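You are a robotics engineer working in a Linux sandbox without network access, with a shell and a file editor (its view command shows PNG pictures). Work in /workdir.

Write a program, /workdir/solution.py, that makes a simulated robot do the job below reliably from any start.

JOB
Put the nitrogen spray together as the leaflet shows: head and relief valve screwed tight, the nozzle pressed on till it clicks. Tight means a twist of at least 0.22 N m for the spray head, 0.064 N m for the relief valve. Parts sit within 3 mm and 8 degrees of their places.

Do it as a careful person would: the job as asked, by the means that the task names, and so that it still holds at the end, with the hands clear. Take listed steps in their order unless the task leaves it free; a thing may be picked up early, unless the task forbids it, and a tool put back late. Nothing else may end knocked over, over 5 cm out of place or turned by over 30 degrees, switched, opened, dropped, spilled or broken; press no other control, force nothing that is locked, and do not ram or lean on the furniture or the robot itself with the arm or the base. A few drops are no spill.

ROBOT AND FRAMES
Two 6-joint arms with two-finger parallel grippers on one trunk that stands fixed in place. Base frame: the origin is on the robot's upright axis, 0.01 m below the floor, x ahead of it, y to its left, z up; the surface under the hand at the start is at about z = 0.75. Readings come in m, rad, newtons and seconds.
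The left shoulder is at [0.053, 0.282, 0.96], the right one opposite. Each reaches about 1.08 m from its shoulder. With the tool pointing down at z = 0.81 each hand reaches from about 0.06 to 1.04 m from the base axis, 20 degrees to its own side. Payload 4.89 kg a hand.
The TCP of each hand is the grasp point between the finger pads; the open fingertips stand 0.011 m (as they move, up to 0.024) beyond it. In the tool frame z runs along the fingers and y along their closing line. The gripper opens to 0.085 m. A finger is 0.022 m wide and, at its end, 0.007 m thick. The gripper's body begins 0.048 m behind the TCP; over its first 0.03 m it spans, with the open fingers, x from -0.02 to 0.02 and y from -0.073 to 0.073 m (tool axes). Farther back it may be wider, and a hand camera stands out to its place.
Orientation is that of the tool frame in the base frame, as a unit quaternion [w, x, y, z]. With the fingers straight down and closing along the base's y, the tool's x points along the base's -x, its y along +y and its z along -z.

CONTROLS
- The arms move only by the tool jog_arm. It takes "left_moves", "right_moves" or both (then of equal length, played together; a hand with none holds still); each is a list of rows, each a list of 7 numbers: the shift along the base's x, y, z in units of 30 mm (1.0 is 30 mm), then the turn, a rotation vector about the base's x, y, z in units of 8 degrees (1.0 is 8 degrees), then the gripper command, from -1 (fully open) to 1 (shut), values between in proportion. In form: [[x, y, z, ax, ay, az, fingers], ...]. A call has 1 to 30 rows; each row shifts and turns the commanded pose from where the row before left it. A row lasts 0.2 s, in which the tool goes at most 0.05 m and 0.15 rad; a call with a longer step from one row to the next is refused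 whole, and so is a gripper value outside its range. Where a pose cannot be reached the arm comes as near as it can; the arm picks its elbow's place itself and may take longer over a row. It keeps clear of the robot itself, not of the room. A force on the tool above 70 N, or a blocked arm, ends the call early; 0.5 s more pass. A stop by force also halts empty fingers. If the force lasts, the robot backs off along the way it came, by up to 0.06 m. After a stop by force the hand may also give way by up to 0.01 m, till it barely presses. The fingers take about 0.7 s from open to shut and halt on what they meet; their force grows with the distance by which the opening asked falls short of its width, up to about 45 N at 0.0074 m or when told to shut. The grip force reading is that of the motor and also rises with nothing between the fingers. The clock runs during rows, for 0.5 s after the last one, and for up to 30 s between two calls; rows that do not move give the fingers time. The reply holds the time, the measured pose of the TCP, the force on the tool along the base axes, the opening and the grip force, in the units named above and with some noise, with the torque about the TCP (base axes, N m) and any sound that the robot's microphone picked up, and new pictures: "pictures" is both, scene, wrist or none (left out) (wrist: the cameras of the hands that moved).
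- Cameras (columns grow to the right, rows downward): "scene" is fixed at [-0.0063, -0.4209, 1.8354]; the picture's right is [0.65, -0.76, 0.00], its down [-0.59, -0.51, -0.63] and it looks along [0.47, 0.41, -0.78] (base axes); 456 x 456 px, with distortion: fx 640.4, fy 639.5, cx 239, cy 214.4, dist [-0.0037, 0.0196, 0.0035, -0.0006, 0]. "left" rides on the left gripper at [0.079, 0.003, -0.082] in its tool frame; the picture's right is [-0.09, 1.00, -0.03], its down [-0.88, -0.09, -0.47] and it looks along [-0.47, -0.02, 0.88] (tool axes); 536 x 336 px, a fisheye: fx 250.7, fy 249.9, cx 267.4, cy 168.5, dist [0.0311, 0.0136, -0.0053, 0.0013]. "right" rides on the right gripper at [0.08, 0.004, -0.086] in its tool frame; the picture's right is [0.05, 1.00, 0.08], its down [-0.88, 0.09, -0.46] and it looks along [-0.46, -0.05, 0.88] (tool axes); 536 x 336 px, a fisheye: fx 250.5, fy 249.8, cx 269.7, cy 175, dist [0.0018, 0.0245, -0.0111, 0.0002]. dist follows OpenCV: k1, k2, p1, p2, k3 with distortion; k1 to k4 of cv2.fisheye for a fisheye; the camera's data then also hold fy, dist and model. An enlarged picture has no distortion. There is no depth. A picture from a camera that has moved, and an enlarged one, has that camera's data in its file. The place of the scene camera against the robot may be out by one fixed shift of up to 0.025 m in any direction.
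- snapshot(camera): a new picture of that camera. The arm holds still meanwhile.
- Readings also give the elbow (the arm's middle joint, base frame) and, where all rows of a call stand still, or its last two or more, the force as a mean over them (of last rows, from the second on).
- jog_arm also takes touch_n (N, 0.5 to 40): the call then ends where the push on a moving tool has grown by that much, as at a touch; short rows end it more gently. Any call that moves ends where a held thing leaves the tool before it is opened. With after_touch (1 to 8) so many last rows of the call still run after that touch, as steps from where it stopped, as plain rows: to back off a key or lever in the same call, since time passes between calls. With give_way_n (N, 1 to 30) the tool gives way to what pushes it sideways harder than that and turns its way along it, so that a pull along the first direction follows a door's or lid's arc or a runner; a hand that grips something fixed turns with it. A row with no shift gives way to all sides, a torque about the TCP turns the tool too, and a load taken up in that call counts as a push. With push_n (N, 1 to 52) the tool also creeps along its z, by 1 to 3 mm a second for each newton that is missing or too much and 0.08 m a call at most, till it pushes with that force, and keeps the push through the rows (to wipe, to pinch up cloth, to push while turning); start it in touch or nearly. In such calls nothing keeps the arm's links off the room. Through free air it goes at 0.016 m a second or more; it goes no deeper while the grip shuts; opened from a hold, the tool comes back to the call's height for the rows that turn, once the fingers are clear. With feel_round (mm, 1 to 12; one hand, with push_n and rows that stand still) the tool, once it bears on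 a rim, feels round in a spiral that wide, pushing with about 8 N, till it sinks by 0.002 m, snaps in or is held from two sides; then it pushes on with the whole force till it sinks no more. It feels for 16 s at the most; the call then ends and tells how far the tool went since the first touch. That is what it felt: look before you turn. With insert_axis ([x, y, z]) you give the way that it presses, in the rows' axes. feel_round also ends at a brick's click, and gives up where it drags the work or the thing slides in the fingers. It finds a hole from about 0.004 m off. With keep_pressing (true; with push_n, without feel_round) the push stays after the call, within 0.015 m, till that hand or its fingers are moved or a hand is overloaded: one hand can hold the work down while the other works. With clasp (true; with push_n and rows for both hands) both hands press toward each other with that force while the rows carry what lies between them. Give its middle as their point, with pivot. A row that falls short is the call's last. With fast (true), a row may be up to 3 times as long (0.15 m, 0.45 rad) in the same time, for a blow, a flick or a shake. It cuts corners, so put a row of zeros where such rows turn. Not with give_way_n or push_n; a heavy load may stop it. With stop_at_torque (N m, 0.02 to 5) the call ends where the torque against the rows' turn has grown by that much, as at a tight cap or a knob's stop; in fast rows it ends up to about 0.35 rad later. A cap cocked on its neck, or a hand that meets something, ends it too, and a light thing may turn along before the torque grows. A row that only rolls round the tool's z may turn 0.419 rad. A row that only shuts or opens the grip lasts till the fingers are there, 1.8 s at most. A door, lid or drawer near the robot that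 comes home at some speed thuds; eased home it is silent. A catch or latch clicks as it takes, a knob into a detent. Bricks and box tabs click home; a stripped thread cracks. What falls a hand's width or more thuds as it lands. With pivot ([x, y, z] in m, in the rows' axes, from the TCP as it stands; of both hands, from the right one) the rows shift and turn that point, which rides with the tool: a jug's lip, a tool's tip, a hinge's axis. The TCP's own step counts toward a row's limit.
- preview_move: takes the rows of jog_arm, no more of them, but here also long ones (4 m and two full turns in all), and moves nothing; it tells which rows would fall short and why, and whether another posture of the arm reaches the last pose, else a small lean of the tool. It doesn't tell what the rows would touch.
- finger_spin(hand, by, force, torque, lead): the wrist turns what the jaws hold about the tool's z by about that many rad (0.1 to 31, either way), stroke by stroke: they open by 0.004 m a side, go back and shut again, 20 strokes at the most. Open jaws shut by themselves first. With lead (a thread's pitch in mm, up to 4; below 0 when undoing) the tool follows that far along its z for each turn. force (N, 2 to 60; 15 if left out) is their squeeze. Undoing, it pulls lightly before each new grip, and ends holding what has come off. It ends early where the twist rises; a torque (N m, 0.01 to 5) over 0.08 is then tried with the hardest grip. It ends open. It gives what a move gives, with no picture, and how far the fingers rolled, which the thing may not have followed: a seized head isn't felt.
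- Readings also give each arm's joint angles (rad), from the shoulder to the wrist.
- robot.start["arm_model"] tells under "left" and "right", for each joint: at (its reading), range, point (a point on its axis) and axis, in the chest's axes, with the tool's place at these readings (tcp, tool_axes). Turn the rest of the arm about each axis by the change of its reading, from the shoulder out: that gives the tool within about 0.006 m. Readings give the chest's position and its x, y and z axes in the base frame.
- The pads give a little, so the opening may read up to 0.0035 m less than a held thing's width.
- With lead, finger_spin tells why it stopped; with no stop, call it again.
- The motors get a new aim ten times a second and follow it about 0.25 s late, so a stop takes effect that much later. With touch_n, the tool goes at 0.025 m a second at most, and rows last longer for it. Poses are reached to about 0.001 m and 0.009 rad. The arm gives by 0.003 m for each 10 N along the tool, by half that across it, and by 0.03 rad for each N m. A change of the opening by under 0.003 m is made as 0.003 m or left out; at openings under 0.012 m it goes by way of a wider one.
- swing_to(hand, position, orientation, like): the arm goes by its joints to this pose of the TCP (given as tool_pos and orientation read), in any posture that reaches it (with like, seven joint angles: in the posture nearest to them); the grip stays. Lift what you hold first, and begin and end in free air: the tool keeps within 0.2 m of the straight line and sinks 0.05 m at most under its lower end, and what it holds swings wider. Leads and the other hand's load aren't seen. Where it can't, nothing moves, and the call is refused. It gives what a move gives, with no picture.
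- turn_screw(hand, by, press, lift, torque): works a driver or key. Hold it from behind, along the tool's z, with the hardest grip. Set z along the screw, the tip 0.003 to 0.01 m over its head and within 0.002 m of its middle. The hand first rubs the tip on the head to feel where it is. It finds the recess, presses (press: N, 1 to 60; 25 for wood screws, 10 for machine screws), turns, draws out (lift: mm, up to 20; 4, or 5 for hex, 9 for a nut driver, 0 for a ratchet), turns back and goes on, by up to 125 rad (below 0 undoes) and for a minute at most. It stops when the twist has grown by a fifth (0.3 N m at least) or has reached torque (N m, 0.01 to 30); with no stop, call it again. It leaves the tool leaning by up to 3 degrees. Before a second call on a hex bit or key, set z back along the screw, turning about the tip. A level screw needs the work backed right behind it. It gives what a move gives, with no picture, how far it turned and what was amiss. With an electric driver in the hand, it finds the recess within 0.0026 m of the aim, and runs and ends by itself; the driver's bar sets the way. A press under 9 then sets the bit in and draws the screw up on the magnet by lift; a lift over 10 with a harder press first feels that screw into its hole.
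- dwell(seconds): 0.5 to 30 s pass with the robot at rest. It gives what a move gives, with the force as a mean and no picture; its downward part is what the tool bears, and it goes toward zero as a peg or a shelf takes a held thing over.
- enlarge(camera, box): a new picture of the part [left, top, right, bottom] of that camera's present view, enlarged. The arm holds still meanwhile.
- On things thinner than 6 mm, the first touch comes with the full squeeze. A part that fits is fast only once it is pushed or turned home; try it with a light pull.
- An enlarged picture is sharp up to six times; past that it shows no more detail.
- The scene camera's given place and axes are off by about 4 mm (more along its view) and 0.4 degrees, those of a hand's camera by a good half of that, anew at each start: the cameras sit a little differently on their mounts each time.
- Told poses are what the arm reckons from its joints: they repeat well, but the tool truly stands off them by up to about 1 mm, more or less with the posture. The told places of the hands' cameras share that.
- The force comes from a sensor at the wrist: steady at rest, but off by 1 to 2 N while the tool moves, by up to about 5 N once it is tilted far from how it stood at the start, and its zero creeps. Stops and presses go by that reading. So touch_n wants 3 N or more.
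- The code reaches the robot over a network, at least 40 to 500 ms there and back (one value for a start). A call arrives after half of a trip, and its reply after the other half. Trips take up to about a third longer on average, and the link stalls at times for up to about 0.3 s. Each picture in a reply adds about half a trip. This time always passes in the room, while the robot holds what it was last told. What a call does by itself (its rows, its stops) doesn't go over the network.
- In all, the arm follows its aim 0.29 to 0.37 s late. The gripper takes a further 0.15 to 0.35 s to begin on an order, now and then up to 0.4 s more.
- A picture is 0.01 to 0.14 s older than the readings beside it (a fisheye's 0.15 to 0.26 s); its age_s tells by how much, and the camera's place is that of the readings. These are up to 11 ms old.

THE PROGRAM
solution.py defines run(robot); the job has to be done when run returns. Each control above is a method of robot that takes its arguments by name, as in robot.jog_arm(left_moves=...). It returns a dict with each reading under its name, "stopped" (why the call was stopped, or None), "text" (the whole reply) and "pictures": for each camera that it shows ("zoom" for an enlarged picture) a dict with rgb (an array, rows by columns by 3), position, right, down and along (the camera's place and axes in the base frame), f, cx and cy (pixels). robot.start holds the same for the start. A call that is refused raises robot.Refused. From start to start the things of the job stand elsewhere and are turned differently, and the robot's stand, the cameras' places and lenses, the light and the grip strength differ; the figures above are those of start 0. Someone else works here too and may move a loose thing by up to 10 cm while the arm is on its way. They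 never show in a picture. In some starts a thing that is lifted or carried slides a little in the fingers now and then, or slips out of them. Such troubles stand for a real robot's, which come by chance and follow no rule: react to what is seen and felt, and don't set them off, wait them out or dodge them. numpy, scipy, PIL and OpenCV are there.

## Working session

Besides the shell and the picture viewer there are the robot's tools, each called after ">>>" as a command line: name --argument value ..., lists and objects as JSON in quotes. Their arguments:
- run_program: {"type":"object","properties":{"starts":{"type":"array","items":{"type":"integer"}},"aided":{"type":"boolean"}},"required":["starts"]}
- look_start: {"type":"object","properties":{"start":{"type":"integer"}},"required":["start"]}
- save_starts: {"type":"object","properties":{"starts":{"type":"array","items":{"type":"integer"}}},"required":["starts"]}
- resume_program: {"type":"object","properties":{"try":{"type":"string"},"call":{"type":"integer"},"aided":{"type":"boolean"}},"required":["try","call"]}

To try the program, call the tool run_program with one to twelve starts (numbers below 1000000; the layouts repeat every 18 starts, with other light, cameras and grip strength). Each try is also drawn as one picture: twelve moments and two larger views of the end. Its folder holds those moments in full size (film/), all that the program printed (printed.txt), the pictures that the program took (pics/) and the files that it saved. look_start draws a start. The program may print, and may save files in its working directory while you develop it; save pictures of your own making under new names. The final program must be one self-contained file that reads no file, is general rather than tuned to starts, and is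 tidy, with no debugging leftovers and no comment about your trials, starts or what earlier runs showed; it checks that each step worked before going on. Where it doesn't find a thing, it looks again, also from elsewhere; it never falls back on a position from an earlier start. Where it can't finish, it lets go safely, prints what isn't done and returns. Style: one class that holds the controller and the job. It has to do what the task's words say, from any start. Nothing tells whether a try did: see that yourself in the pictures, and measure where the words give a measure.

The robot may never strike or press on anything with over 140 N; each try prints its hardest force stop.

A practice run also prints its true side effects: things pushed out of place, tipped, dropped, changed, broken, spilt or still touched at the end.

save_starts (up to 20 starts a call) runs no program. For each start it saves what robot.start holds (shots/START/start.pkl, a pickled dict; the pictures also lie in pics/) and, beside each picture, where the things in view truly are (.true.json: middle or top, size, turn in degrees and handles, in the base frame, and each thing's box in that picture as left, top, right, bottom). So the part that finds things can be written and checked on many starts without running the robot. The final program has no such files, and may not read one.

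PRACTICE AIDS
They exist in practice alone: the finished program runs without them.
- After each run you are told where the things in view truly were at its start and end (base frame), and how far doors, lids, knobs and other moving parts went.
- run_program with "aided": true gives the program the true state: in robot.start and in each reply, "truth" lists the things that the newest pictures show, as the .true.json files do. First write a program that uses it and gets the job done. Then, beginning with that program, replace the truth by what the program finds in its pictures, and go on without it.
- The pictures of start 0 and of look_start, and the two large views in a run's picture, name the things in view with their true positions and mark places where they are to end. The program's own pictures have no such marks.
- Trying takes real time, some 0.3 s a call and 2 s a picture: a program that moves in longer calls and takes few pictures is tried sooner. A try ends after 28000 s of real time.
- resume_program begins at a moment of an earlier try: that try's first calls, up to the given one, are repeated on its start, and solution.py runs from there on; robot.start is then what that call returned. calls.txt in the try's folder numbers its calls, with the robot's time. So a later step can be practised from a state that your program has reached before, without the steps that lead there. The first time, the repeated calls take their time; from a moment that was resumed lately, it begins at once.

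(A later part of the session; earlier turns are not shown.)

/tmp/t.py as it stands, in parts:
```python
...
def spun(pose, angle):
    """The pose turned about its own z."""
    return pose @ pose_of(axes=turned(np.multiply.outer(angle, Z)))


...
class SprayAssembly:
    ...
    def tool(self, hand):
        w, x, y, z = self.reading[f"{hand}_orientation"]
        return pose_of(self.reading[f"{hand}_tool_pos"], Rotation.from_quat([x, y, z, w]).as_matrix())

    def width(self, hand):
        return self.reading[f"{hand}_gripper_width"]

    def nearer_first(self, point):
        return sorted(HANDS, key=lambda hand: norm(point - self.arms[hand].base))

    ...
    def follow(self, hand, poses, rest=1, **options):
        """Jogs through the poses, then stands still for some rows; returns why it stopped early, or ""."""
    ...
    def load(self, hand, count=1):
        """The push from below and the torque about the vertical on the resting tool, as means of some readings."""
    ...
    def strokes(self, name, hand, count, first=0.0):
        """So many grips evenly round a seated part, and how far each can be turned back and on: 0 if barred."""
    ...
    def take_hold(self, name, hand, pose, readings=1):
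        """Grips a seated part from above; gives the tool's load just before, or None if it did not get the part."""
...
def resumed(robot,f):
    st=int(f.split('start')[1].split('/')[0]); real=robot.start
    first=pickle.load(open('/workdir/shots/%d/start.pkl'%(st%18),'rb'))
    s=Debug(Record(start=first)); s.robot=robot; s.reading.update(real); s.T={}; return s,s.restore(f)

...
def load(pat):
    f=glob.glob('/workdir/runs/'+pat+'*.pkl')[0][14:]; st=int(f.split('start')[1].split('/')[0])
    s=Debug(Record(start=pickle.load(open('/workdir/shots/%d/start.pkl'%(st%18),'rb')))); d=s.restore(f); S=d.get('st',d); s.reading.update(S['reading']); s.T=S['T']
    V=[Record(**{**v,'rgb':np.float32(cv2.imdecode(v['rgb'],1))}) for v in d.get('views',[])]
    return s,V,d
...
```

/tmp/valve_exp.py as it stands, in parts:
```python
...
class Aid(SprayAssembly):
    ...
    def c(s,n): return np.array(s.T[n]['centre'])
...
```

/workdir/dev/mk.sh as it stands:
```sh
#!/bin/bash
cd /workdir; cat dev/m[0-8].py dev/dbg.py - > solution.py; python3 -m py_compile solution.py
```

```bash
cd /workdir/dev; cat > t15.py <<'E'

def run(robot):
    t=robot.start['time_s']; n=338 if t<800 else 421 if t<1000 else 512 if t<1150 else 530
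    s,_=resumed(robot,'054_start72/state_%d.pkl'%n)
    def rel():
        r=robot.snapshot(camera=h); T={t['name']:t for t in r['truth']}
        return '%d/%d'%(T['spray head']['yaw']-T['spray canister']['yaw'],T['spray canister']['yaw'])
    def steps(tag,deg,push,n):
        s.follow(h,[],rest=5,push_n=push); out=[rel()]
        for k in range(n):
            s.follow(h,[spun(s.tool(h),radians(deg))],rest=0,push_n=push); out.append('%.0f'%(100*(s.load(h).torque-free.torque)))
            if k%2: out.append('(%s)'%rel())
        print(tag,deg,push,*out,s.reading[h+'_contact_force'],s.reading[h+'_wrist_torque'],s.width(h))
    try:
        C=[(min(b,.5)+min(o,.3)-.01*k,h,p) for k,h in enumerate(s.nearer_first(s.poses['head'][:3,3])) for p,b,o in zip(*s.strokes('head',h,2,pi/2))]
        q,h,pose=max(C,key=lambda c:c[0]); print(n,q,h)
        free=s.take_hold('head',h,pose,6)
        steps('undo',-1.5,45,8); steps('on',2,45,10); steps('back',-1.5,45,14)
    except Exception: print(traceback.format_exc(limit=-2))
E
./mk.sh < t15.py
```

```text
(no output)
```

>>> resume_program --try "054_start72" --call 421 --aided true

```text
start 72: the program ran to its end; ended at 884 s after 7 calls; force stops 1, the hardest at 108 N; side effects: cryo can tipped; cryo valve on the floor; picture: runs/060_start72/film.png
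truly, at the start (base frame, m): sealing ring middle [0.613, 0.172, 0.768], turned -94.0 degrees; dip tube middle [0.736, 0.024, 0.765], turned -65.0 degrees; spray head middle [0.711, -0.143, 0.785], turned 67.0 degrees; relief valve middle [0.562, -0.084, 0.766], turned -128.0 degrees; spray nozzle middle [0.539, -0.177, 0.762], turned -11.0 degrees; red lead middle [0.518, -0.483, 0.753]; blue lead middle [0.59, -0.515, 0.753]; red plug middle [0.535, -0.591, 0.756], turned 163.0 degrees; red plug middle [0.491, -0.588, 0.756], turned 154.0 degrees; spray canister middle [0.61, 0.028, 0.818], turned -95.0 degrees; blue plug middle [0.674, -0.594, 0.756], turned 82.0 degrees; blue plug middle [0.555, -0.633, 0.756], turned 8.0 degrees; nitrogen spray board middle [0.649, 0.025, 0.804], turned -95.0 degrees
truly, at the end (base frame, m): sealing ring middle [0.521, 0.149, 0.78], turned -159.0 degrees; spray head middle [0.507, 0.177, 0.781], turned -153.0 degrees; spray nozzle middle [0.539, -0.177, 0.762], turned -10.0 degrees; spray canister middle [0.538, 0.106, 0.785], turned -161.0 degrees; nitrogen spray board middle [0.65, 0.025, 0.804], turned -95.0 degrees; nitrogen spray leaflet middle [0.908, 0.057, 0.876], turned -97.0 degrees; red plug middle [0.535, -0.591, 0.756], turned 163.0 degrees; red plug middle [0.491, -0.588, 0.756], turned 154.0 degrees; blue lead middle [0.59, -0.515, 0.753]; blue plug middle [0.555, -0.633, 0.756], turned 8.0 degrees; red lead middle [0.518, -0.483, 0.753]; blue plug middle [0.674, -0.594, 0.756], turned 82.0 degrees
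421 0.8 left
Traceback (most recent call last):
  File "solution.py", line 1849, in run
    steps('undo',-1.5,45,8); steps('on',2,45,10); steps('back',-1.5,45,14)
    ~~~~~^^^^^^^^^^^^^^^^^^
  File "solution.py", line 1842, in steps
    s.follow(h,[spun(s.tool(h),radians(deg))],rest=0,push_n=push); out.append('%.0f'%(100*(s.load(h).torque-free.torque)))
                                                                                                            ^^^^^^^^^^^
AttributeError: 'NoneType' object has no attribute 'torque'
```

```bash
cd /workdir/dev; ls ../runs/054_start80/state*; grep -h "MOUNTED\|DONE" ../runs/054_start80/log.txt; sed -i "s/054_start72/054_start80/; s/n=338 if t<800 else 421 if t<1000 else 512 if t<1150 else 530/n=360/" t15.py; ./mk.sh < t15.py
```

```text
../runs/054_start80/state_107.pkl
../runs/054_start80/state_135.pkl
../runs/054_start80/state_165.pkl
../runs/054_start80/state_241.pkl
../runs/054_start80/state_270.pkl
../runs/054_start80/state_360.pkl
../runs/054_start80/state_397.pkl
../runs/054_start80/state_415.pkl
 107  225s MOUNTED ring [-0.7 0.8 -0.7] cpu 12
 107  225s DONE ring
 135  284s MOUNTED tube [0.3 0.5 -0.0] cpu 13
 135  284s DONE tube
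 165  340s MOUNTED head [0.0 0.0 -0.8] cpu 14
 241  499s DONE head
 270  560s MOUNTED valve [-0.0 -0.1 -0.2] cpu 17
 360  759s DONE valve
 397  819s MOUNTED nozzle [0.3 0.1 -0.4] cpu 19
 415  851s DONE nozzle
```

>>> resume_program --try "054_start80" --call 360 --aided true

```text
start 80: the program ran to its end; ended at 814 s after 67 calls; force stops 0; side effects: cryo head is still touched; cryo valve is still touched; picture: runs/061_start80/film.png
truly, at the start (base frame, m): sealing ring middle [0.774, 0.039, 0.761], turned -77.0 degrees; dip tube middle [0.64, 0.372, 0.76], turned 115.0 degrees; spray head middle [0.635, 0.303, 0.778], turned 172.0 degrees; relief valve middle [0.731, 0.303, 0.759], turned -123.0 degrees; spray nozzle middle [0.718, 0.248, 0.755], turned 172.0 degrees; nitrogen spray leaflet middle [0.473, 0.092, 0.874], turned 96.0 degrees; blue lead middle [0.592, 0.653, 0.745]; spray canister middle [0.74, 0.179, 0.811], turned 99.0 degrees; nitrogen spray board middle [0.701, 0.172, 0.797], turned 99.0 degrees; blue plug middle [0.638, 0.749, 0.749], turned -42.0 degrees; blue plug middle [0.588, 0.763, 0.749], turned -172.0 degrees; red lead middle [0.737, 0.728, 0.745]
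truly, at the end (base frame, m): sealing ring middle [0.744, 0.183, 0.857], turned -70.0 degrees; spray head middle [0.746, 0.177, 0.888], turned -172.0 degrees; relief valve middle [0.763, 0.184, 0.917], turned -54.0 degrees; spray nozzle middle [0.719, 0.248, 0.755], turned 172.0 degrees; spray canister middle [0.745, 0.182, 0.811], turned 94.0 degrees; nitrogen spray board middle [0.702, 0.172, 0.797], turned 99.0 degrees; nitrogen spray leaflet middle [0.473, 0.092, 0.874], turned 96.0 degrees
360 0.8 left
undo -1.5 45 82/93 -42 -34 (84/93) -28 -22 (-273/94) -16 -15 (-270/94) -12 -8 (-267/94) [-5.3, 1.6, 45.3] [0.02, 0.58, -0.07] 0.0536
on 2 45 -267/94 8 12 (-271/94) 16 24 (86/94) 34 45 (83/93) 62 68 (79/93) 82 88 (78/91) [-2.3, -0.1, 44.8] [-0.08, 0.6, 0.89] 0.054
back -1.5 45 78/91 -22 -82 (78/91) -82 -76 (80/92) -64 -48 (82/93) -38 -32 (84/94) -24 -18 (-272/94) -16 -14 (-270/94) -10 -8 (-266/94) [-0.9, 0.0, 44.8] [0.1, 0.74, -0.07] 0.0544
```

```bash
cd /workdir; sed -n 66,100p runs/054_start81/log.txt | cut -c1-210; ls runs/054_start81/*.jpg | tail -36 | xargs -n1 basename | tr '\n' ' '; cd runs/054_start81; python3 - <<'E'
import cv2,numpy as np,glob
rows=[]
for p in ('47_','48_','49_','50_','51_'):
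    im=cv2.imread(glob.glob(p+'*.jpg')[0]); rows.append(im[:,:1200])
a=np.hstack([rows[0],rows[1]]); b=np.hstack([rows[2],rows[3]]); c=rows[4]
W=max(x.shape[1] for x in (a,b,c))
cv2.imwrite('/workdir/view/a.png',np.vstack([np.pad(x,((0,0),(0,W-x.shape[1]),(0,0))) for x in (a,b,c)]))
E
```

```text
 363  821s DONE valve
 372  842s 37_pick_nozzle True right tilt 35 cam -0.8 open 30 m 0.59 moved [0.5 -0.7 0.0] w 0.0125 48.1
 373  844s STOP stopped in row 10 (right hand): the held thing left the tool; the commanded pose is now the measured one
 373  844s TEXT ['heard: thud']
 375  848s put down nozzle [ 0.6952 -0.1163  0.8807]
 381  859s 38_inspect_nozzle False m 0.06 alt 0.00 at [ 0.695 -0.115  0.883] ax [0.72 0.69 0.1 ] err [47.6 -19.5 142.8] tilt 84
 395  891s overview 6 39_overview
 401  904s 40_inspect_nozzle True m 0.75 alt 0.00 at [ 0.635 -0.088  0.747] ax [0.29 0.95 0.09] err [0.5 0.4 -0.5] tilt 84
 408  917s 41_pick_nozzle True right tilt 24 cam -0.9 open 20 m 0.78 moved [-0.2 0.6 0.0] w 0.0115 47.4
 412  927s 42_aim_nozzle None can [0.74, 0.78, 0.82] [0.0 -0.9] -0.0 part [0.73] [0.6 0.1 0.3] 1.8deg
 416  934s 43_aim_nozzle None can [0.59, 0.75, 0.81] [0.5 0.4] 0.1 part [0.57, 0.61] [-0.8 0.3 1.0] 4.7deg
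 425  946s STOP stopped in row 6 (right hand): the held thing left the tool; the commanded pose is now the measured one
 425  946s   touch nozzle [-0.4 -0.0 -1.1]
 434  966s 44_inspect_nozzle False m 0.07 alt 0.00 at [ 0.706 -0.003  0.903] ax [ 0.09 -0.02  1.  ] err [-203.6 -22.6 168.5] tilt 111
 448  996s overview 6 45_overview
 474 1056s overview 6 46_overview
 481 1077s 47_inspect_nozzle True m 0.85 alt 0.00 at [0.904 0.029 0.753] ax [ 0.21 -0.91 -0.36] err [0.0 0.0 0.2] tilt 111
 481 1077s DISLODGE nozzle
 487 1100s   shove nozzle from h=2.4 z=[ 0.5   0.42 -0.76] [0.8874 0.0361 0.7682] yaw -74.6 F [0.1, -0.7, 0.2] T [0.02, 0.02, 0.04] w 0.0 39.1
 488 1103s   shove to  [ 0.9014 -0.0156  0.768 ] yaw -75.2 F [-0.3, 0.5, -0.5] T [-0.05, -0.08, -0.06] w 0.0 38.4
 490 1105s   dislodged [ 0.9139 -0.0069  0.7526]
 497 1120s 49_inspect_nozzle True m 0.84 alt 0.00 at [ 0.917 -0.018  0.753] ax [ 0.2  -0.91 -0.36] err [0.5 -0.5 0.8] tilt 111
 497 1120s DISLODGE nozzle
 498 1125s   fetch grip 0.080 z=[ 0.31 -0.54 -0.79] [0.8357 0.0281 0.8622] yaw 77.4 F [-0.1, 0.0, 1.1] T [0.08, 0.09, 0.05] w 0.0806 0.1
 503 1138s STOP stopped in row 1 (right hand): the held thing left the tool; the commanded pose is now the measured one
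 503 1138s   fetch grip 0.000 z=[ 0.62  0.16 -0.77] [ 0.9149 -0.0278  0.7665] yaw -164.7 F [0.2, -0.3, -0.4] T [0.0, 0.01, 0.07] w 0.0 37.9
 504 1140s   fetch grip 0.080 z=[ 0.62  0.16 -0.77] [ 0.9149 -0.028   0.7663] yaw -164.7 F [0.6, -0.4, 0.4] T [-0.01, 0.12, 0.08] w 0.0806 0.0
 509 1153s   shove nozzle from h=2.6 z=[ 0.49  0.42 -0.76] [ 0.9004 -0.0115  0.7684] yaw -74.7 F [0.7, -0.6, -0.6] T [0.06, 0.03, 0.09] w 0.0 38.7
 510 1157s   shove to  [ 0.9142 -0.0635  0.7684] yaw -75.1 F [0.8, 0.3, -0.5] T [-0.04, 0.06, 0.03] w 0.0 38.7
 512 1159s   dislodged [ 0.9267 -0.0547  0.7528]
 518 1172s 51_inspect_nozzle False m 0.00 alt 0.00 at [ 0.927 -0.055  0.753] ax [ 0.2  -0.91 -0.36] err [-21.8 -30.7 10.9] tilt 90
 532 1204s overview 6 52_overview
 538 1215s 53_inspect_nozzle False m 0.33 alt 0.25 at [ 0.911 -0.44   0.742] ax [-0.33 -0.94 -0.08] err [-61.4 -414.3 9.7] tilt 90
 544 1229s 54_inspect_nozzle False m 0.39 alt 0.20 at [ 0.872 -0.419  0.742] ax [0.69 0.73 0.02] err [-64.5 -365.4 -1.3] tilt 90
 550 1241s 55_inspect_nozzle False m 0.39 alt 0.30 at [ 0.843 -0.474  0.745] ax [-0.51 -0.85  0.1 ] err [-140.1 -440.1 11.0] tilt 90
34_track.jpg 35_track.jpg 36_inspect_valve.jpg 37_pick_nozzle.jpg 38_inspect_nozzle.jpg 39_overview.jpg 40_inspect_nozzle.jpg 41_pick_nozzle.jpg 42_aim_nozzle.jpg 43_aim_nozzle.jpg 44_inspect_nozzle.jpg 45_overview.jpg 46_overview.jpg 47_inspect_nozzle.jpg 48_shove_nozzle.jpg 49_inspect_nozzle.jpg 50_shove_nozzle.jpg 51_inspect_nozzle.jpg 52_overview.jpg 53_inspect_nozzle.jpg 54_inspect_nozzle.jpg 55_inspect_nozzle.jpg 56_overview.jpg 57_inspect_nozzle.jpg 58_overview.jpg 59_inspect_nozzle.jpg 60_inspect_nozzle.jpg 61_overview.jpg 62_inspect_nozzle.jpg 63_inspect_nozzle.jpg 64_inspect_nozzle.jpg 65_overview.jpg 66_overview.jpg 67_inspect_nozzle.jpg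 68_inspect_nozzle.jpg 69_inspect_nozzle.jpg 
```

View /workdir/view/a.png

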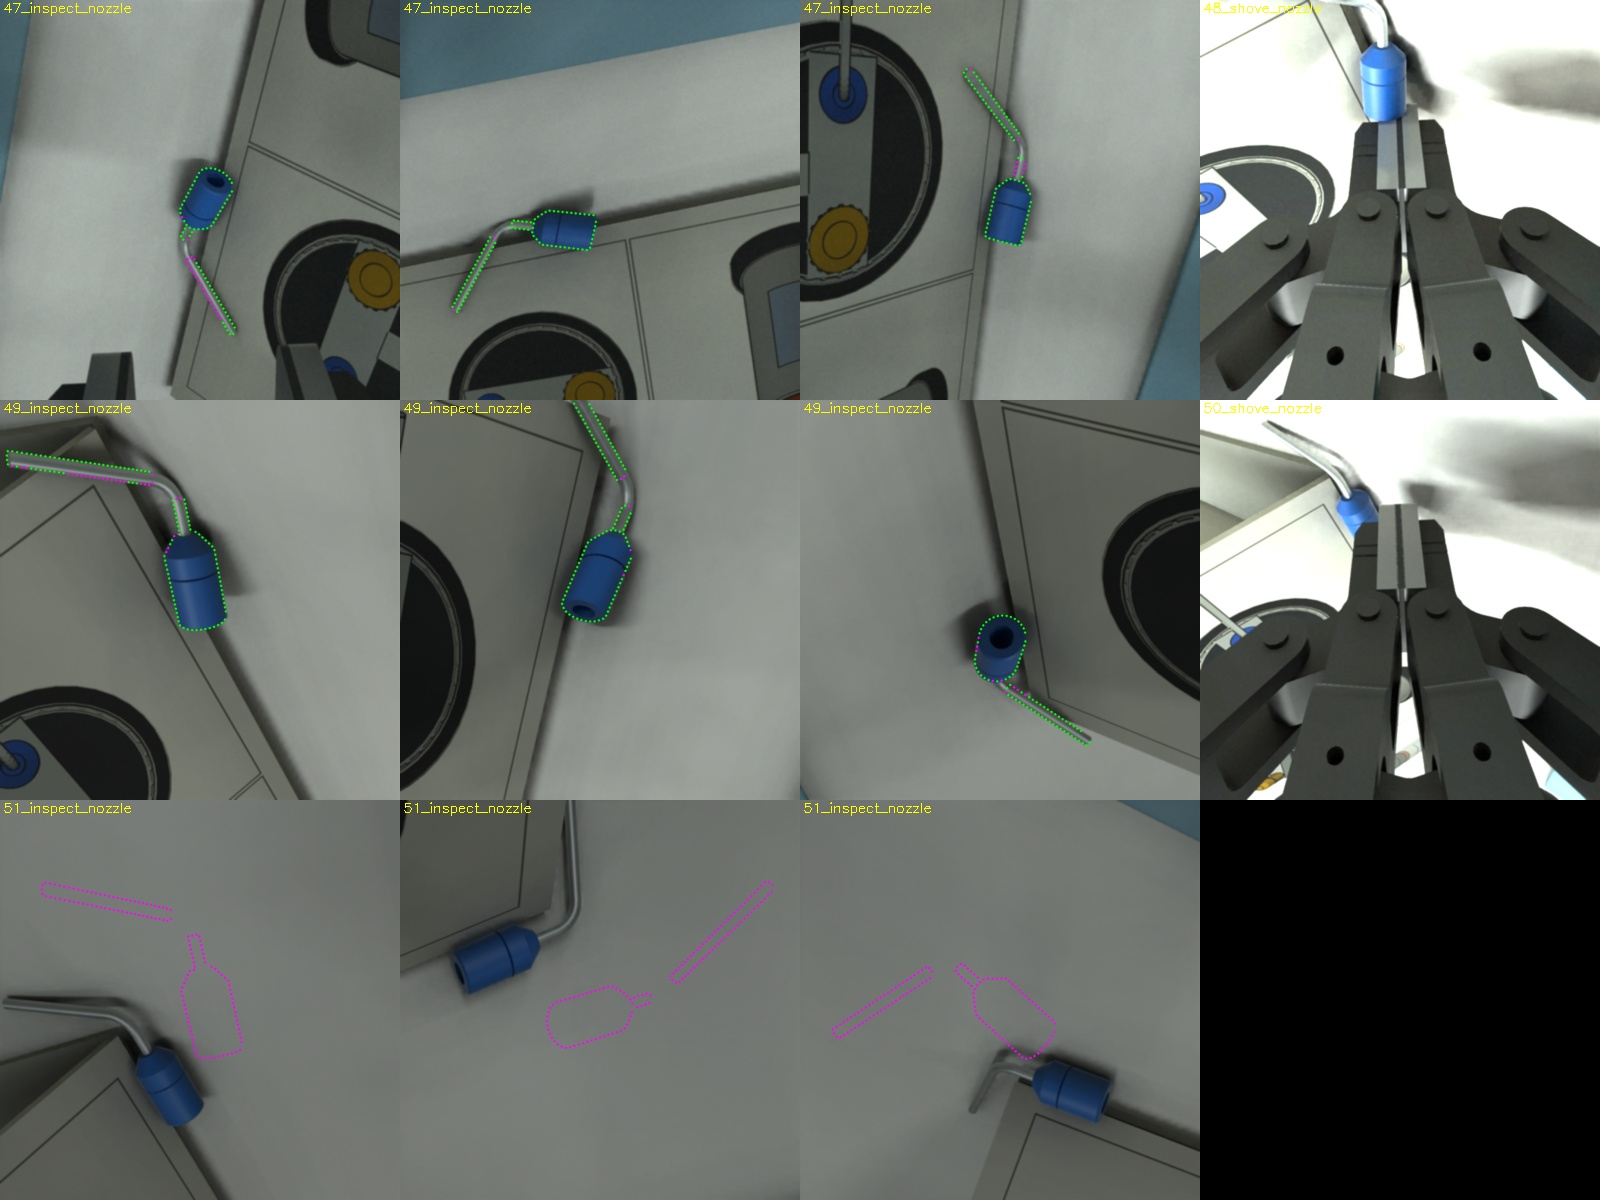

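View /workdir/runs/054_start81/film.png

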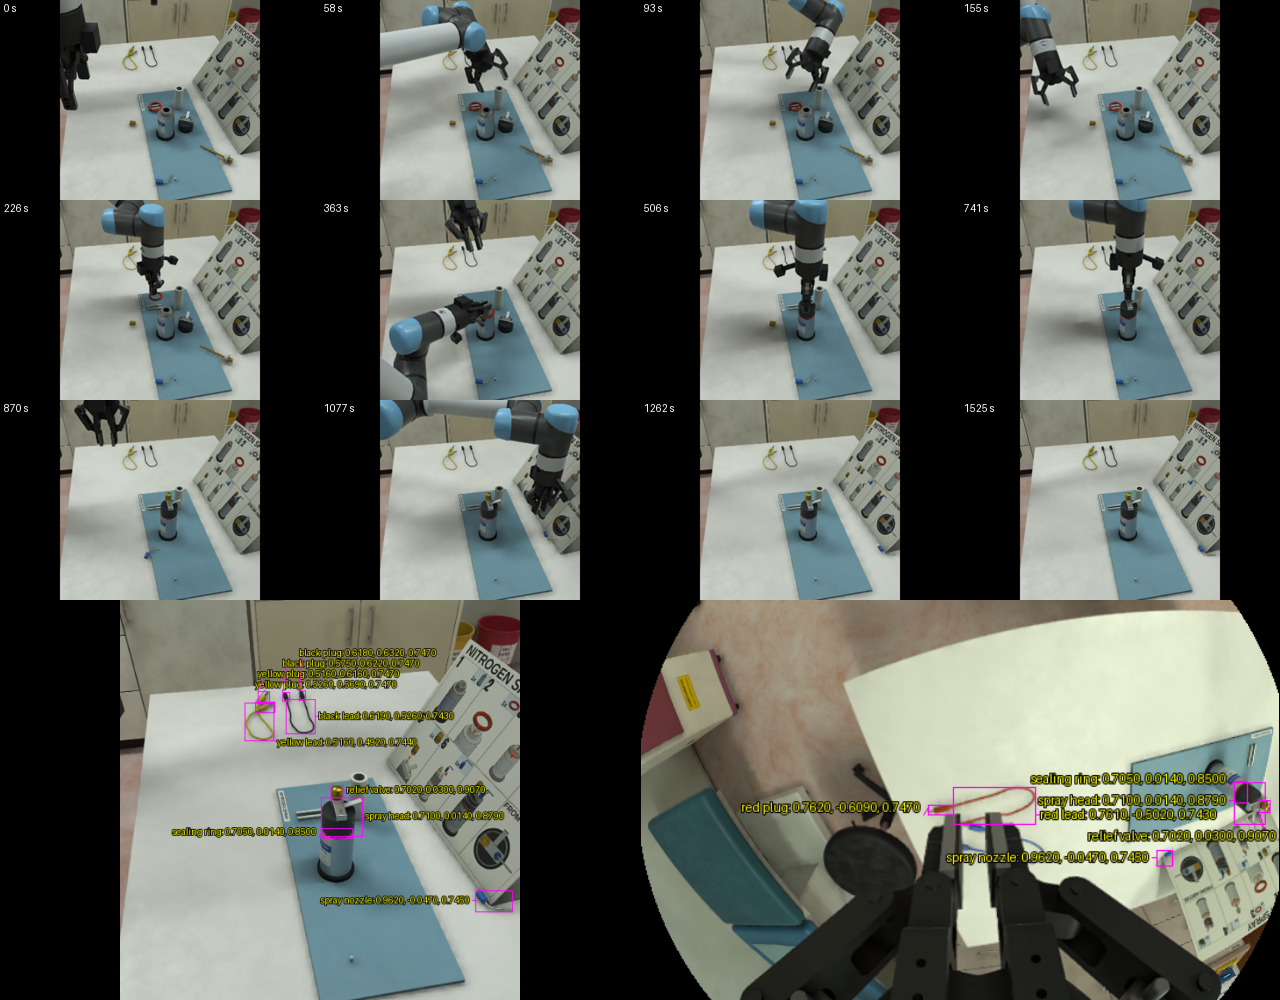

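```bash
cd /workdir/dev; cat m3.py; cat off.py
```

```text
    # ---------------------------------------------------------------- finding things

    def overview(self, centre):
        """Wide views of the table round a point, from high up, three with each hand."""
        views = []
        for hand in HANDS:
            self.make_room(hand)
            side = np.sign(self.arms[hand].base[1]) * Y
            for back, out in ((0.16, 0.15), (0.08, 0.26), (0, 0.15)):
                place = [centre[0] - back, centre[1], 1.1] + out * side
                pulls, homeward = np.arange(0, 0.3, 0.02), unit((self.arms[hand].base - place) * (1 - Z))
                poses = pose_of(place + pulls[:, None] * homeward, axes_of(-Z, side))
                if self.go_to_best(hand, poses, pulls) is not None:
                    views.append(self.zoom(hand, np.array([*centre[:2], 0.75]) + 0.1 * side, 0.55))
        return views

    def find_board(self, views):
        """Pose of the large blue-green patch on the table, or None."""
        for hand in {view.hand for view in views}:
            self.balance_white(hand, [view for view in views if view.hand == hand])
        cells = grid([0.4, -0.6, 0.75], [1.05, 0.6, 0.751], 0.006)[:, :, 0]
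        covered = np.zeros(cells.shape[:2], bool)
        for view in views:
            board = np.float32((self.tint(view, "board") > 0.5) & (self.tint(view, "dark") < 0.6))
            covered |= cv2.remap(board, np.float32(self.project(view, cells)), None, cv2.INTER_NEAREST) > 0
        patches, count = ndimage.label(ndimage.binary_opening(covered, iterations=3))
        if count == 0:
            return None
        patch = cells[patches == 1 + np.bincount(patches.ravel())[1:].argmax()]
        middle, sides, angle = cv2.minAreaRect(np.float32(patch[:, :2]))
        if not 0.35 < max(sides) < 0.65:
            return None
        return spun(pose_of([*middle, 0.75]), radians(angle + 90 * (sides[1] > sides[0])))

    def find_bores(self, views):
        """Dark round openings high over the board, such as the canister's and the tube stand's."""
        cells = placed(self.poses["board"], grid([-0.22, -0.17, 0.075], [0.22, 0.17, 0.145], 0.004))
        rim = 0.0135 * heading(angles(8))
        contrast = []
        for view in views:
            light = np.log(view.rgb.mean(axis=2) + 12)
            around = [sample(light, self.project(view, cells.reshape(len(cells), -1, 3) + off))
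                      for off in [*rim, *(0.3 * rim[::2])]]
            step = (np.min(around[:8], axis=0) - np.max(around[8:], axis=0)).reshape(cells.shape[:3])
            contrast.append(ndimage.maximum_filter(np.clip(step, 0, 1), (3, 3, 1)))
        score, bores = ndimage.gaussian_filter(np.sqrt(contrast).mean(axis=0), 1), []
        while score.max() > 0.35 and len(bores) < 2:
            bores.append(cells[np.unravel_index(score.argmax(), score.shape)])
            score[norm((cells - bores[-1])[..., :2]) < 0.04] = 0
        return sorted(bores, key=lambda bore: -bore[2])

    def find_leaflet(self, views):
        """Half-spaces that enclose the leaning leaflet, from its print seen in pairs of pictures; or None."""
        sift, points = cv2.SIFT_create(contrastThreshold=0.02), [np.zeros((0, 3))]
        marks = [sift.detectAndCompute(cv2.convertScaleAbs(view.rgb[..., 1], alpha=160 / np.median(view.rgb)), None)
                 for view in views]
        for pair in itertools.combinations([k for k, mark in enumerate(marks) if len(mark[0]) > 2], 2):
            matches = cv2.BFMatcher().knnMatch(marks[pair[0]][1], marks[pair[1]][1], k=2)
            matches = [(a.queryIdx, a.trainIdx) for a, b in matches if a.distance < 0.8 * b.distance]
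            if matches:
                a, b = (self.rays(views[k], np.array([marks[k][0][i].pt for i in column]))
                        for k, column in zip(pair, zip(*matches)))
                first, second = (self.eye(views[k])[:3, 3] for k in pair)
                across = np.cross(a, b)
                depth = dot(np.cross(second - first, b), across) / (dot(across, across) + 1e-12)
                points.append((first + depth[:, None] * a)[abs(unit(across) @ (second - first)) < 0.004])
        points = np.vstack(points)
        local = placed(inv(self.poses["board"]), points)
        points = points[(abs(local[:, 2] - 0.16) < 0.14) & (norm(local) < 0.65) & (abs(local[:, 1]) > 0.13)]
        if len(points) < 30:
            return None
        a, b, c = points[self.random.integers(len(points), size=(3, 300))]
        near = abs(dot(points[:, None] - a, unit(np.cross(b - a, c - a) + 1e-9 * Z))) < 0.005
        points = points[near[:, near.sum(axis=0).argmax()]]
        middle = points.mean(axis=0)
        normal = np.linalg.eigh(np.cov(points.T))[1][:, 0]
        normal *= np.sign(normal[2])
        if len(points) < 30 or normal[2] > 0.8:
            return None
        along = unit(np.cross(normal, Z))
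        back = np.cross(along, Z)
        low, high = np.sort(points @ along)[[2, -3]]
        spare = max(LEAFLET_WIDTH - high + low, 0.03)
        top = max(self.floor + LEAFLET_HEIGHT, np.sort(points[:, 2])[-3] + 0.015)
        rear = back @ middle + (top - middle[2]) * normal[2] / norm(normal[:2]) + 0.06
        return np.array([[*normal, normal @ middle + 0.002], [*along, high + spare], [*-along, spare - low],
                         [*Z, top], [*back, rear]])

    def calibrate(self, hand, views):
        """Corrects the camera's place on the hand till its views of the canister's bore agree.

        Gives the bore's middle and the things' scale.
        """
        self.make_room(hand)
        arm, canister, found = self.arms[hand], self.poses["canister"], []
        bore = self.middle("canister", canister)

        def add(view):
            fit = self.fit("canister", canister, [view], SHIFT, (10, 8, 5, 3, 1, 0, 0))
            if fit.match > 0.7:
                found.append((view, self.edges(view, self.outline(view, "canister", fit.pose), fit.pose, 0)))
            return fit.match > 0.7

        def misfits(x):
            arm.correction = pose_of(x[:3], turned(x[3:6]))
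            pose = shifted(canister, x[6:9]) @ np.diag([1 + x[9], 1 + x[9], 1, 1])
            return np.concatenate([self.misfit(view, pose, rows) * np.sqrt(60 / len(rows)) for view, rows in found]
                                  + [x[:6] * 2000])

        poses, _, cramped = self.viewpoints(hand, bore, 0.17, ignore=["canister"])
        penalty, good = 5 * cramped, 0
        for _ in range(9):
            index = self.go_to_best(hand, poses, 0.3 * self.effort(hand, poses) + penalty) if good < 5 else None
            if index is None:
                break
            good += add(self.zoom(hand, bore, 0.09))
            penalty += (poses[:, :3, :3] * poses[index, :3, :3]).sum(axis=1) @ [1, 1, 4]
        for view in views:
            if view.hand == hand:
                add(view)
        if len(found) < 4:
            raise RuntimeError(f"the {hand} camera has too few views of the canister")
        x = least_squares(misfits, np.zeros(10), loss="soft_l1").x
        misfits(x)
        return np.append(bore + x[6:9], self.scale * (1 + x[9]))

    def note_furniture(self, views):
        """Finds board, canister and leaflet in wide views; tells whether all three were there."""
        board = self.find_board(views)
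        if board is None:
            return False
        self.poses["board"] = board
        bores, leaflet = self.find_bores(views), self.find_leaflet(views)
        if len(bores) < 2 or leaflet is None:
            return False
        self.leaflet = leaflet
        board = self.fit("board", board, views, UPRIGHT, (20, 15, 10, 6, 4)).pose
        self.note("board", spun(board, pi * (placed(inv(board), bores[1])[0] > 0)))
        self.note("canister", pose_of(bores[0] - self.metres(THINGS["canister"].middle * Z)))
        return True

    def survey(self):
        """Finds everything on the table and calibrates both hand cameras."""
        for hand in HANDS:
            self.rise(hand, max(1.11 - self.tool(hand)[2, 3], 0), step=0.03, rest=3)
        ahead = np.array([0.72, 0, 0.75])
        board = self.find_board([self.zoom(hand, ahead, 1.0) for hand in HANDS])
        for aside in (0, 0.08, -0.08, 0.16, -0.16):
            views = self.overview(ahead + (aside + (0 if board is None else board[1, 3])) * Y - abs(aside) / 2 * X)
            if self.note_furniture(views):
                break
            board = self.find_board(views)
        else:
            raise RuntimeError("the board, the canister or the leaflet was not found")
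        *bore, self.scale = np.mean([self.calibrate(hand, views) for hand in HANDS[::-1]], axis=0)
        self.note("canister", pose_of(bore - self.metres(THINGS["canister"].middle * Z)))
        board = self.fit("board", self.poses["board"], views, UPRIGHT, (10, 6, 4, 0)).pose
        self.note("board", shifted(board, (self.poses["canister"] - board)[2, 3] * Z))
        leaflet = self.find_leaflet(views)
        if leaflet is not None:
            self.leaflet = leaflet
        for name in ("head", "nozzle", "valve", "tube", "ring"):
            self.spot(name, views)

    def spot(self, name, views):
        """Looks closely wherever wide views may show the thing; tells whether it was found."""
        return any(self.inspect(name, place) for place in self.candidates(name, views))

    def candidates(self, name, views):
        """A few places at which wide views may show the thing, the likeliest first."""
        mark, level = name, self.floor
        if name == "canister":
            if not self.fitted:
                return self.find_bores(views)[:1]
            mark = "head" if "head" in self.fitted else "ring"
            level = self.poses[mark][2, 3]
        low, high, step = (0.008, 0.04, 0.004) if mark == "head" else (-0.008, 0.07, 0.0025)
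        clouds = self.clouds(views, THINGS[mark].pieces[0].tint, np.array([0.2, -0.75, level + low]),
                             np.array([1.15, 0.75, level + high]), step,
                             0.014 if mark == "nozzle" else self.metres(0.7 * THINGS[mark].span), self.whole(name))
        return [cloud.mean(axis=0) for cloud in itertools.islice(clouds, 3)]

    def close_views(self, name, point, margin):
        """Views round a point, by the first hand that gets two or more; wider than the thing by margin mm."""
        for hand in self.nearer_first(point):
            self.make_room(hand)
            views = self.look_round(hand, point, self.metres(1.3 * THINGS[name].span + margin), self.whole(name))
            if len(views) >= 2:
                return views
        return []

    def inspect_canister(self, near):
        """Looks closely for the canister's top near a point, and notes its pose if it is there."""
        views, pose = self.close_views("canister", near, 60), self.poses["canister"]
        if not views:
            return False
        pose = self.fit("canister", shifted(pose, (near - pose[:3, 3]) * (1 - Z)), views, SLIDE, (9, 7, 5, 3)).pose
        best = self.recognise("canister", views, [pose], SLIDE_AND_TURN if "head" in self.fitted else SLIDE)
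        if best.match > GOOD_MATCH:
            self.note("canister", best.pose)
        return best.match > GOOD_MATCH

    def inspect(self, name, near, expected=None):
        """Looks closely for the thing near a point, and notes its pose if it is there."""
        if name == "canister":
            return self.inspect_canister(near)
        views, tracked = self.close_views(name, near, 60 if expected is None else 30), None
        if not views:
            return False
        if expected is not None and name != "head" and self.is_at_seat(name, expected):
            tracked = self.track_canister(views, 2)
            views = tracked.views if tracked else views
        best = Record(match=0.0)
        if expected is not None:
            best = self.fit(name, expected, views)
            best.match = self.belief(name, views, best)
        for guesses in self.guesses(name, views, near) if best.match < 0.6 else ():
            best = max(best, self.recognise(name, views, guesses), key=lambda fit: fit.match)
            if best.match > 0.6:
                break
        if best.match < GOOD_MATCH:
            return False
        self.note(name, best.pose)
        if self.is_seated(name, aside=0.003 if tracked else 0.04):
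            upright = pose_of(axes=axes_of(Z, best.pose[:3, 0]))
            upright = shifted(upright, self.focus(name, best.pose) - self.focus(name, upright))
            self.note(name, self.fit(name, upright, views, UPRIGHT, (1, 0, 0)).pose)
            if not tracked:
                off = (self.poses[name] - self.seat(name, "loose"))[:3, 3]
                self.note("canister", shifted(self.poses["canister"], off * (1 - Z)))
        return True

    def search(self, name):
        """Finds a thing whose place is not known, looking ever wider."""
        centre = self.poses.get(name, self.poses["board"])[:3, 3]
        for off in ([0, 0, 0], [0.05, 0.05, 0], [0.05, 0.3, 0], [0.05, -0.3, 0], [-0.2, 0.2, 0], [-0.2, -0.2, 0]):
            if self.spot(name, self.overview(np.clip(centre + off, [0.5, -0.4, 0], [0.85, 0.4, 1]))):
                return
            centre = self.poses["board"][:3, 3]
        raise RuntimeError(f"the {name} was not found")


import glob,sys
def load(pat):
    f=glob.glob('/workdir/runs/'+pat+'*.pkl')[0][14:]; st=int(f.split('start')[1].split('/')[0])
    s=Debug(Record(start=pickle.load(open('/workdir/shots/%d/start.pkl'%(st%18),'rb')))); d=s.restore(f); S=d.get('st',d); s.reading.update(S['reading']); s.T=S['T']
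    V=[Record(**{**v,'rgb':np.float32(cv2.imdecode(v['rgb'],1))}) for v in d.get('views',[])]
    return s,V,d
def tile(ims,n,f='a'):
    ims=list(ims)
    while len(ims)%n: ims.append(ims[0]*0)
    cv2.imwrite(f'/workdir/view/{f}.png',np.vstack([np.hstack(ims[i:i+n]) for i in range(0,len(ims),n)])[...,::-1])
class Mock:
    """kinematic stand-in: no vision"""
    Refused=KeyboardInterrupt
    def __init__(m,s): m.s=s; m.turn=0; m.closing=False; m.w=0
    def jog_arm(m,**a):
        s=m.s; h='left' if 'left_moves' in a else 'right'; P=s.tool(h); r=dict(stopped=None,text='left',time_s=s.reading['time_s']+1)
        for row in a[h+'_moves']:
            assert norm(np.array(row[:3]))*.03<.05 and norm(np.array(row[3:6]))*radians(8)<.15,row
            P=pose_of(P[:3,3]+.03*np.array(row[:3]),turned(radians(8)*np.array(row[3:6]))@P[:3,:3])
            if 'push_n' in a: m.turn-=row[5]*8
            if 'stop_at_torque' in a and m.turn>700: r['stopped']='torque grew'; break
        q=Rotation.from_matrix(P[:3,:3]).as_quat(); w=(1-row[6])/2*.085
        m.w=m.w if w==0 and (s.arms[h].held or m.closing or s.reading[h+'_gripper_width']==m.w) else (m.w if w else 1e-4)
        r.update({h+'_tool_pos':P[:3,3],h+'_orientation':[q[3],*q[:3]],h+'_gripper_width':w or m.w,h+'_contact_force':[0,0,a.get('push_n',0)],h+'_wrist_torque':[0,0,max(m.turn-700,0)*.02*(w==0)]})
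        if a.get('push_n')==35: r['text']='heard: snap'; r[h+'_tool_pos']=P[:3,3]-.0062*Z
        return r
def mocked(s):
    m=s.robot=Mock(s); s.zoom=lambda *a: Record(hand=a[0]); s.dump=lambda *a,**k:''; s.track_canister=lambda v,n=1:Record(views=v,too_high=0)
    def fit(n,p,*a,**k): f=Record(pose=p,match=.9); s.fits.append((n,f,True)); return f
    s.fit=fit; s.belief=lambda *a:.9; s.close_views=lambda *a:[1,2]; co=s.close_on
    def close_on(h,w):
        m.w=w; m.closing=True; r=co(h,w); m.closing=False; return r
    pd=s.put_down
    def put_down(h): n=s.arms[h].held; pd(h); s.note(n,shifted(s.poses[n],.006*Z))
    s.put_down=put_down; s.close_on=close_on; s.p=lambda *a: print(s.n,*[str(x)[:150] for x in a]); s.tr=lambda *a:0; s.state=lambda:0
    return m
```

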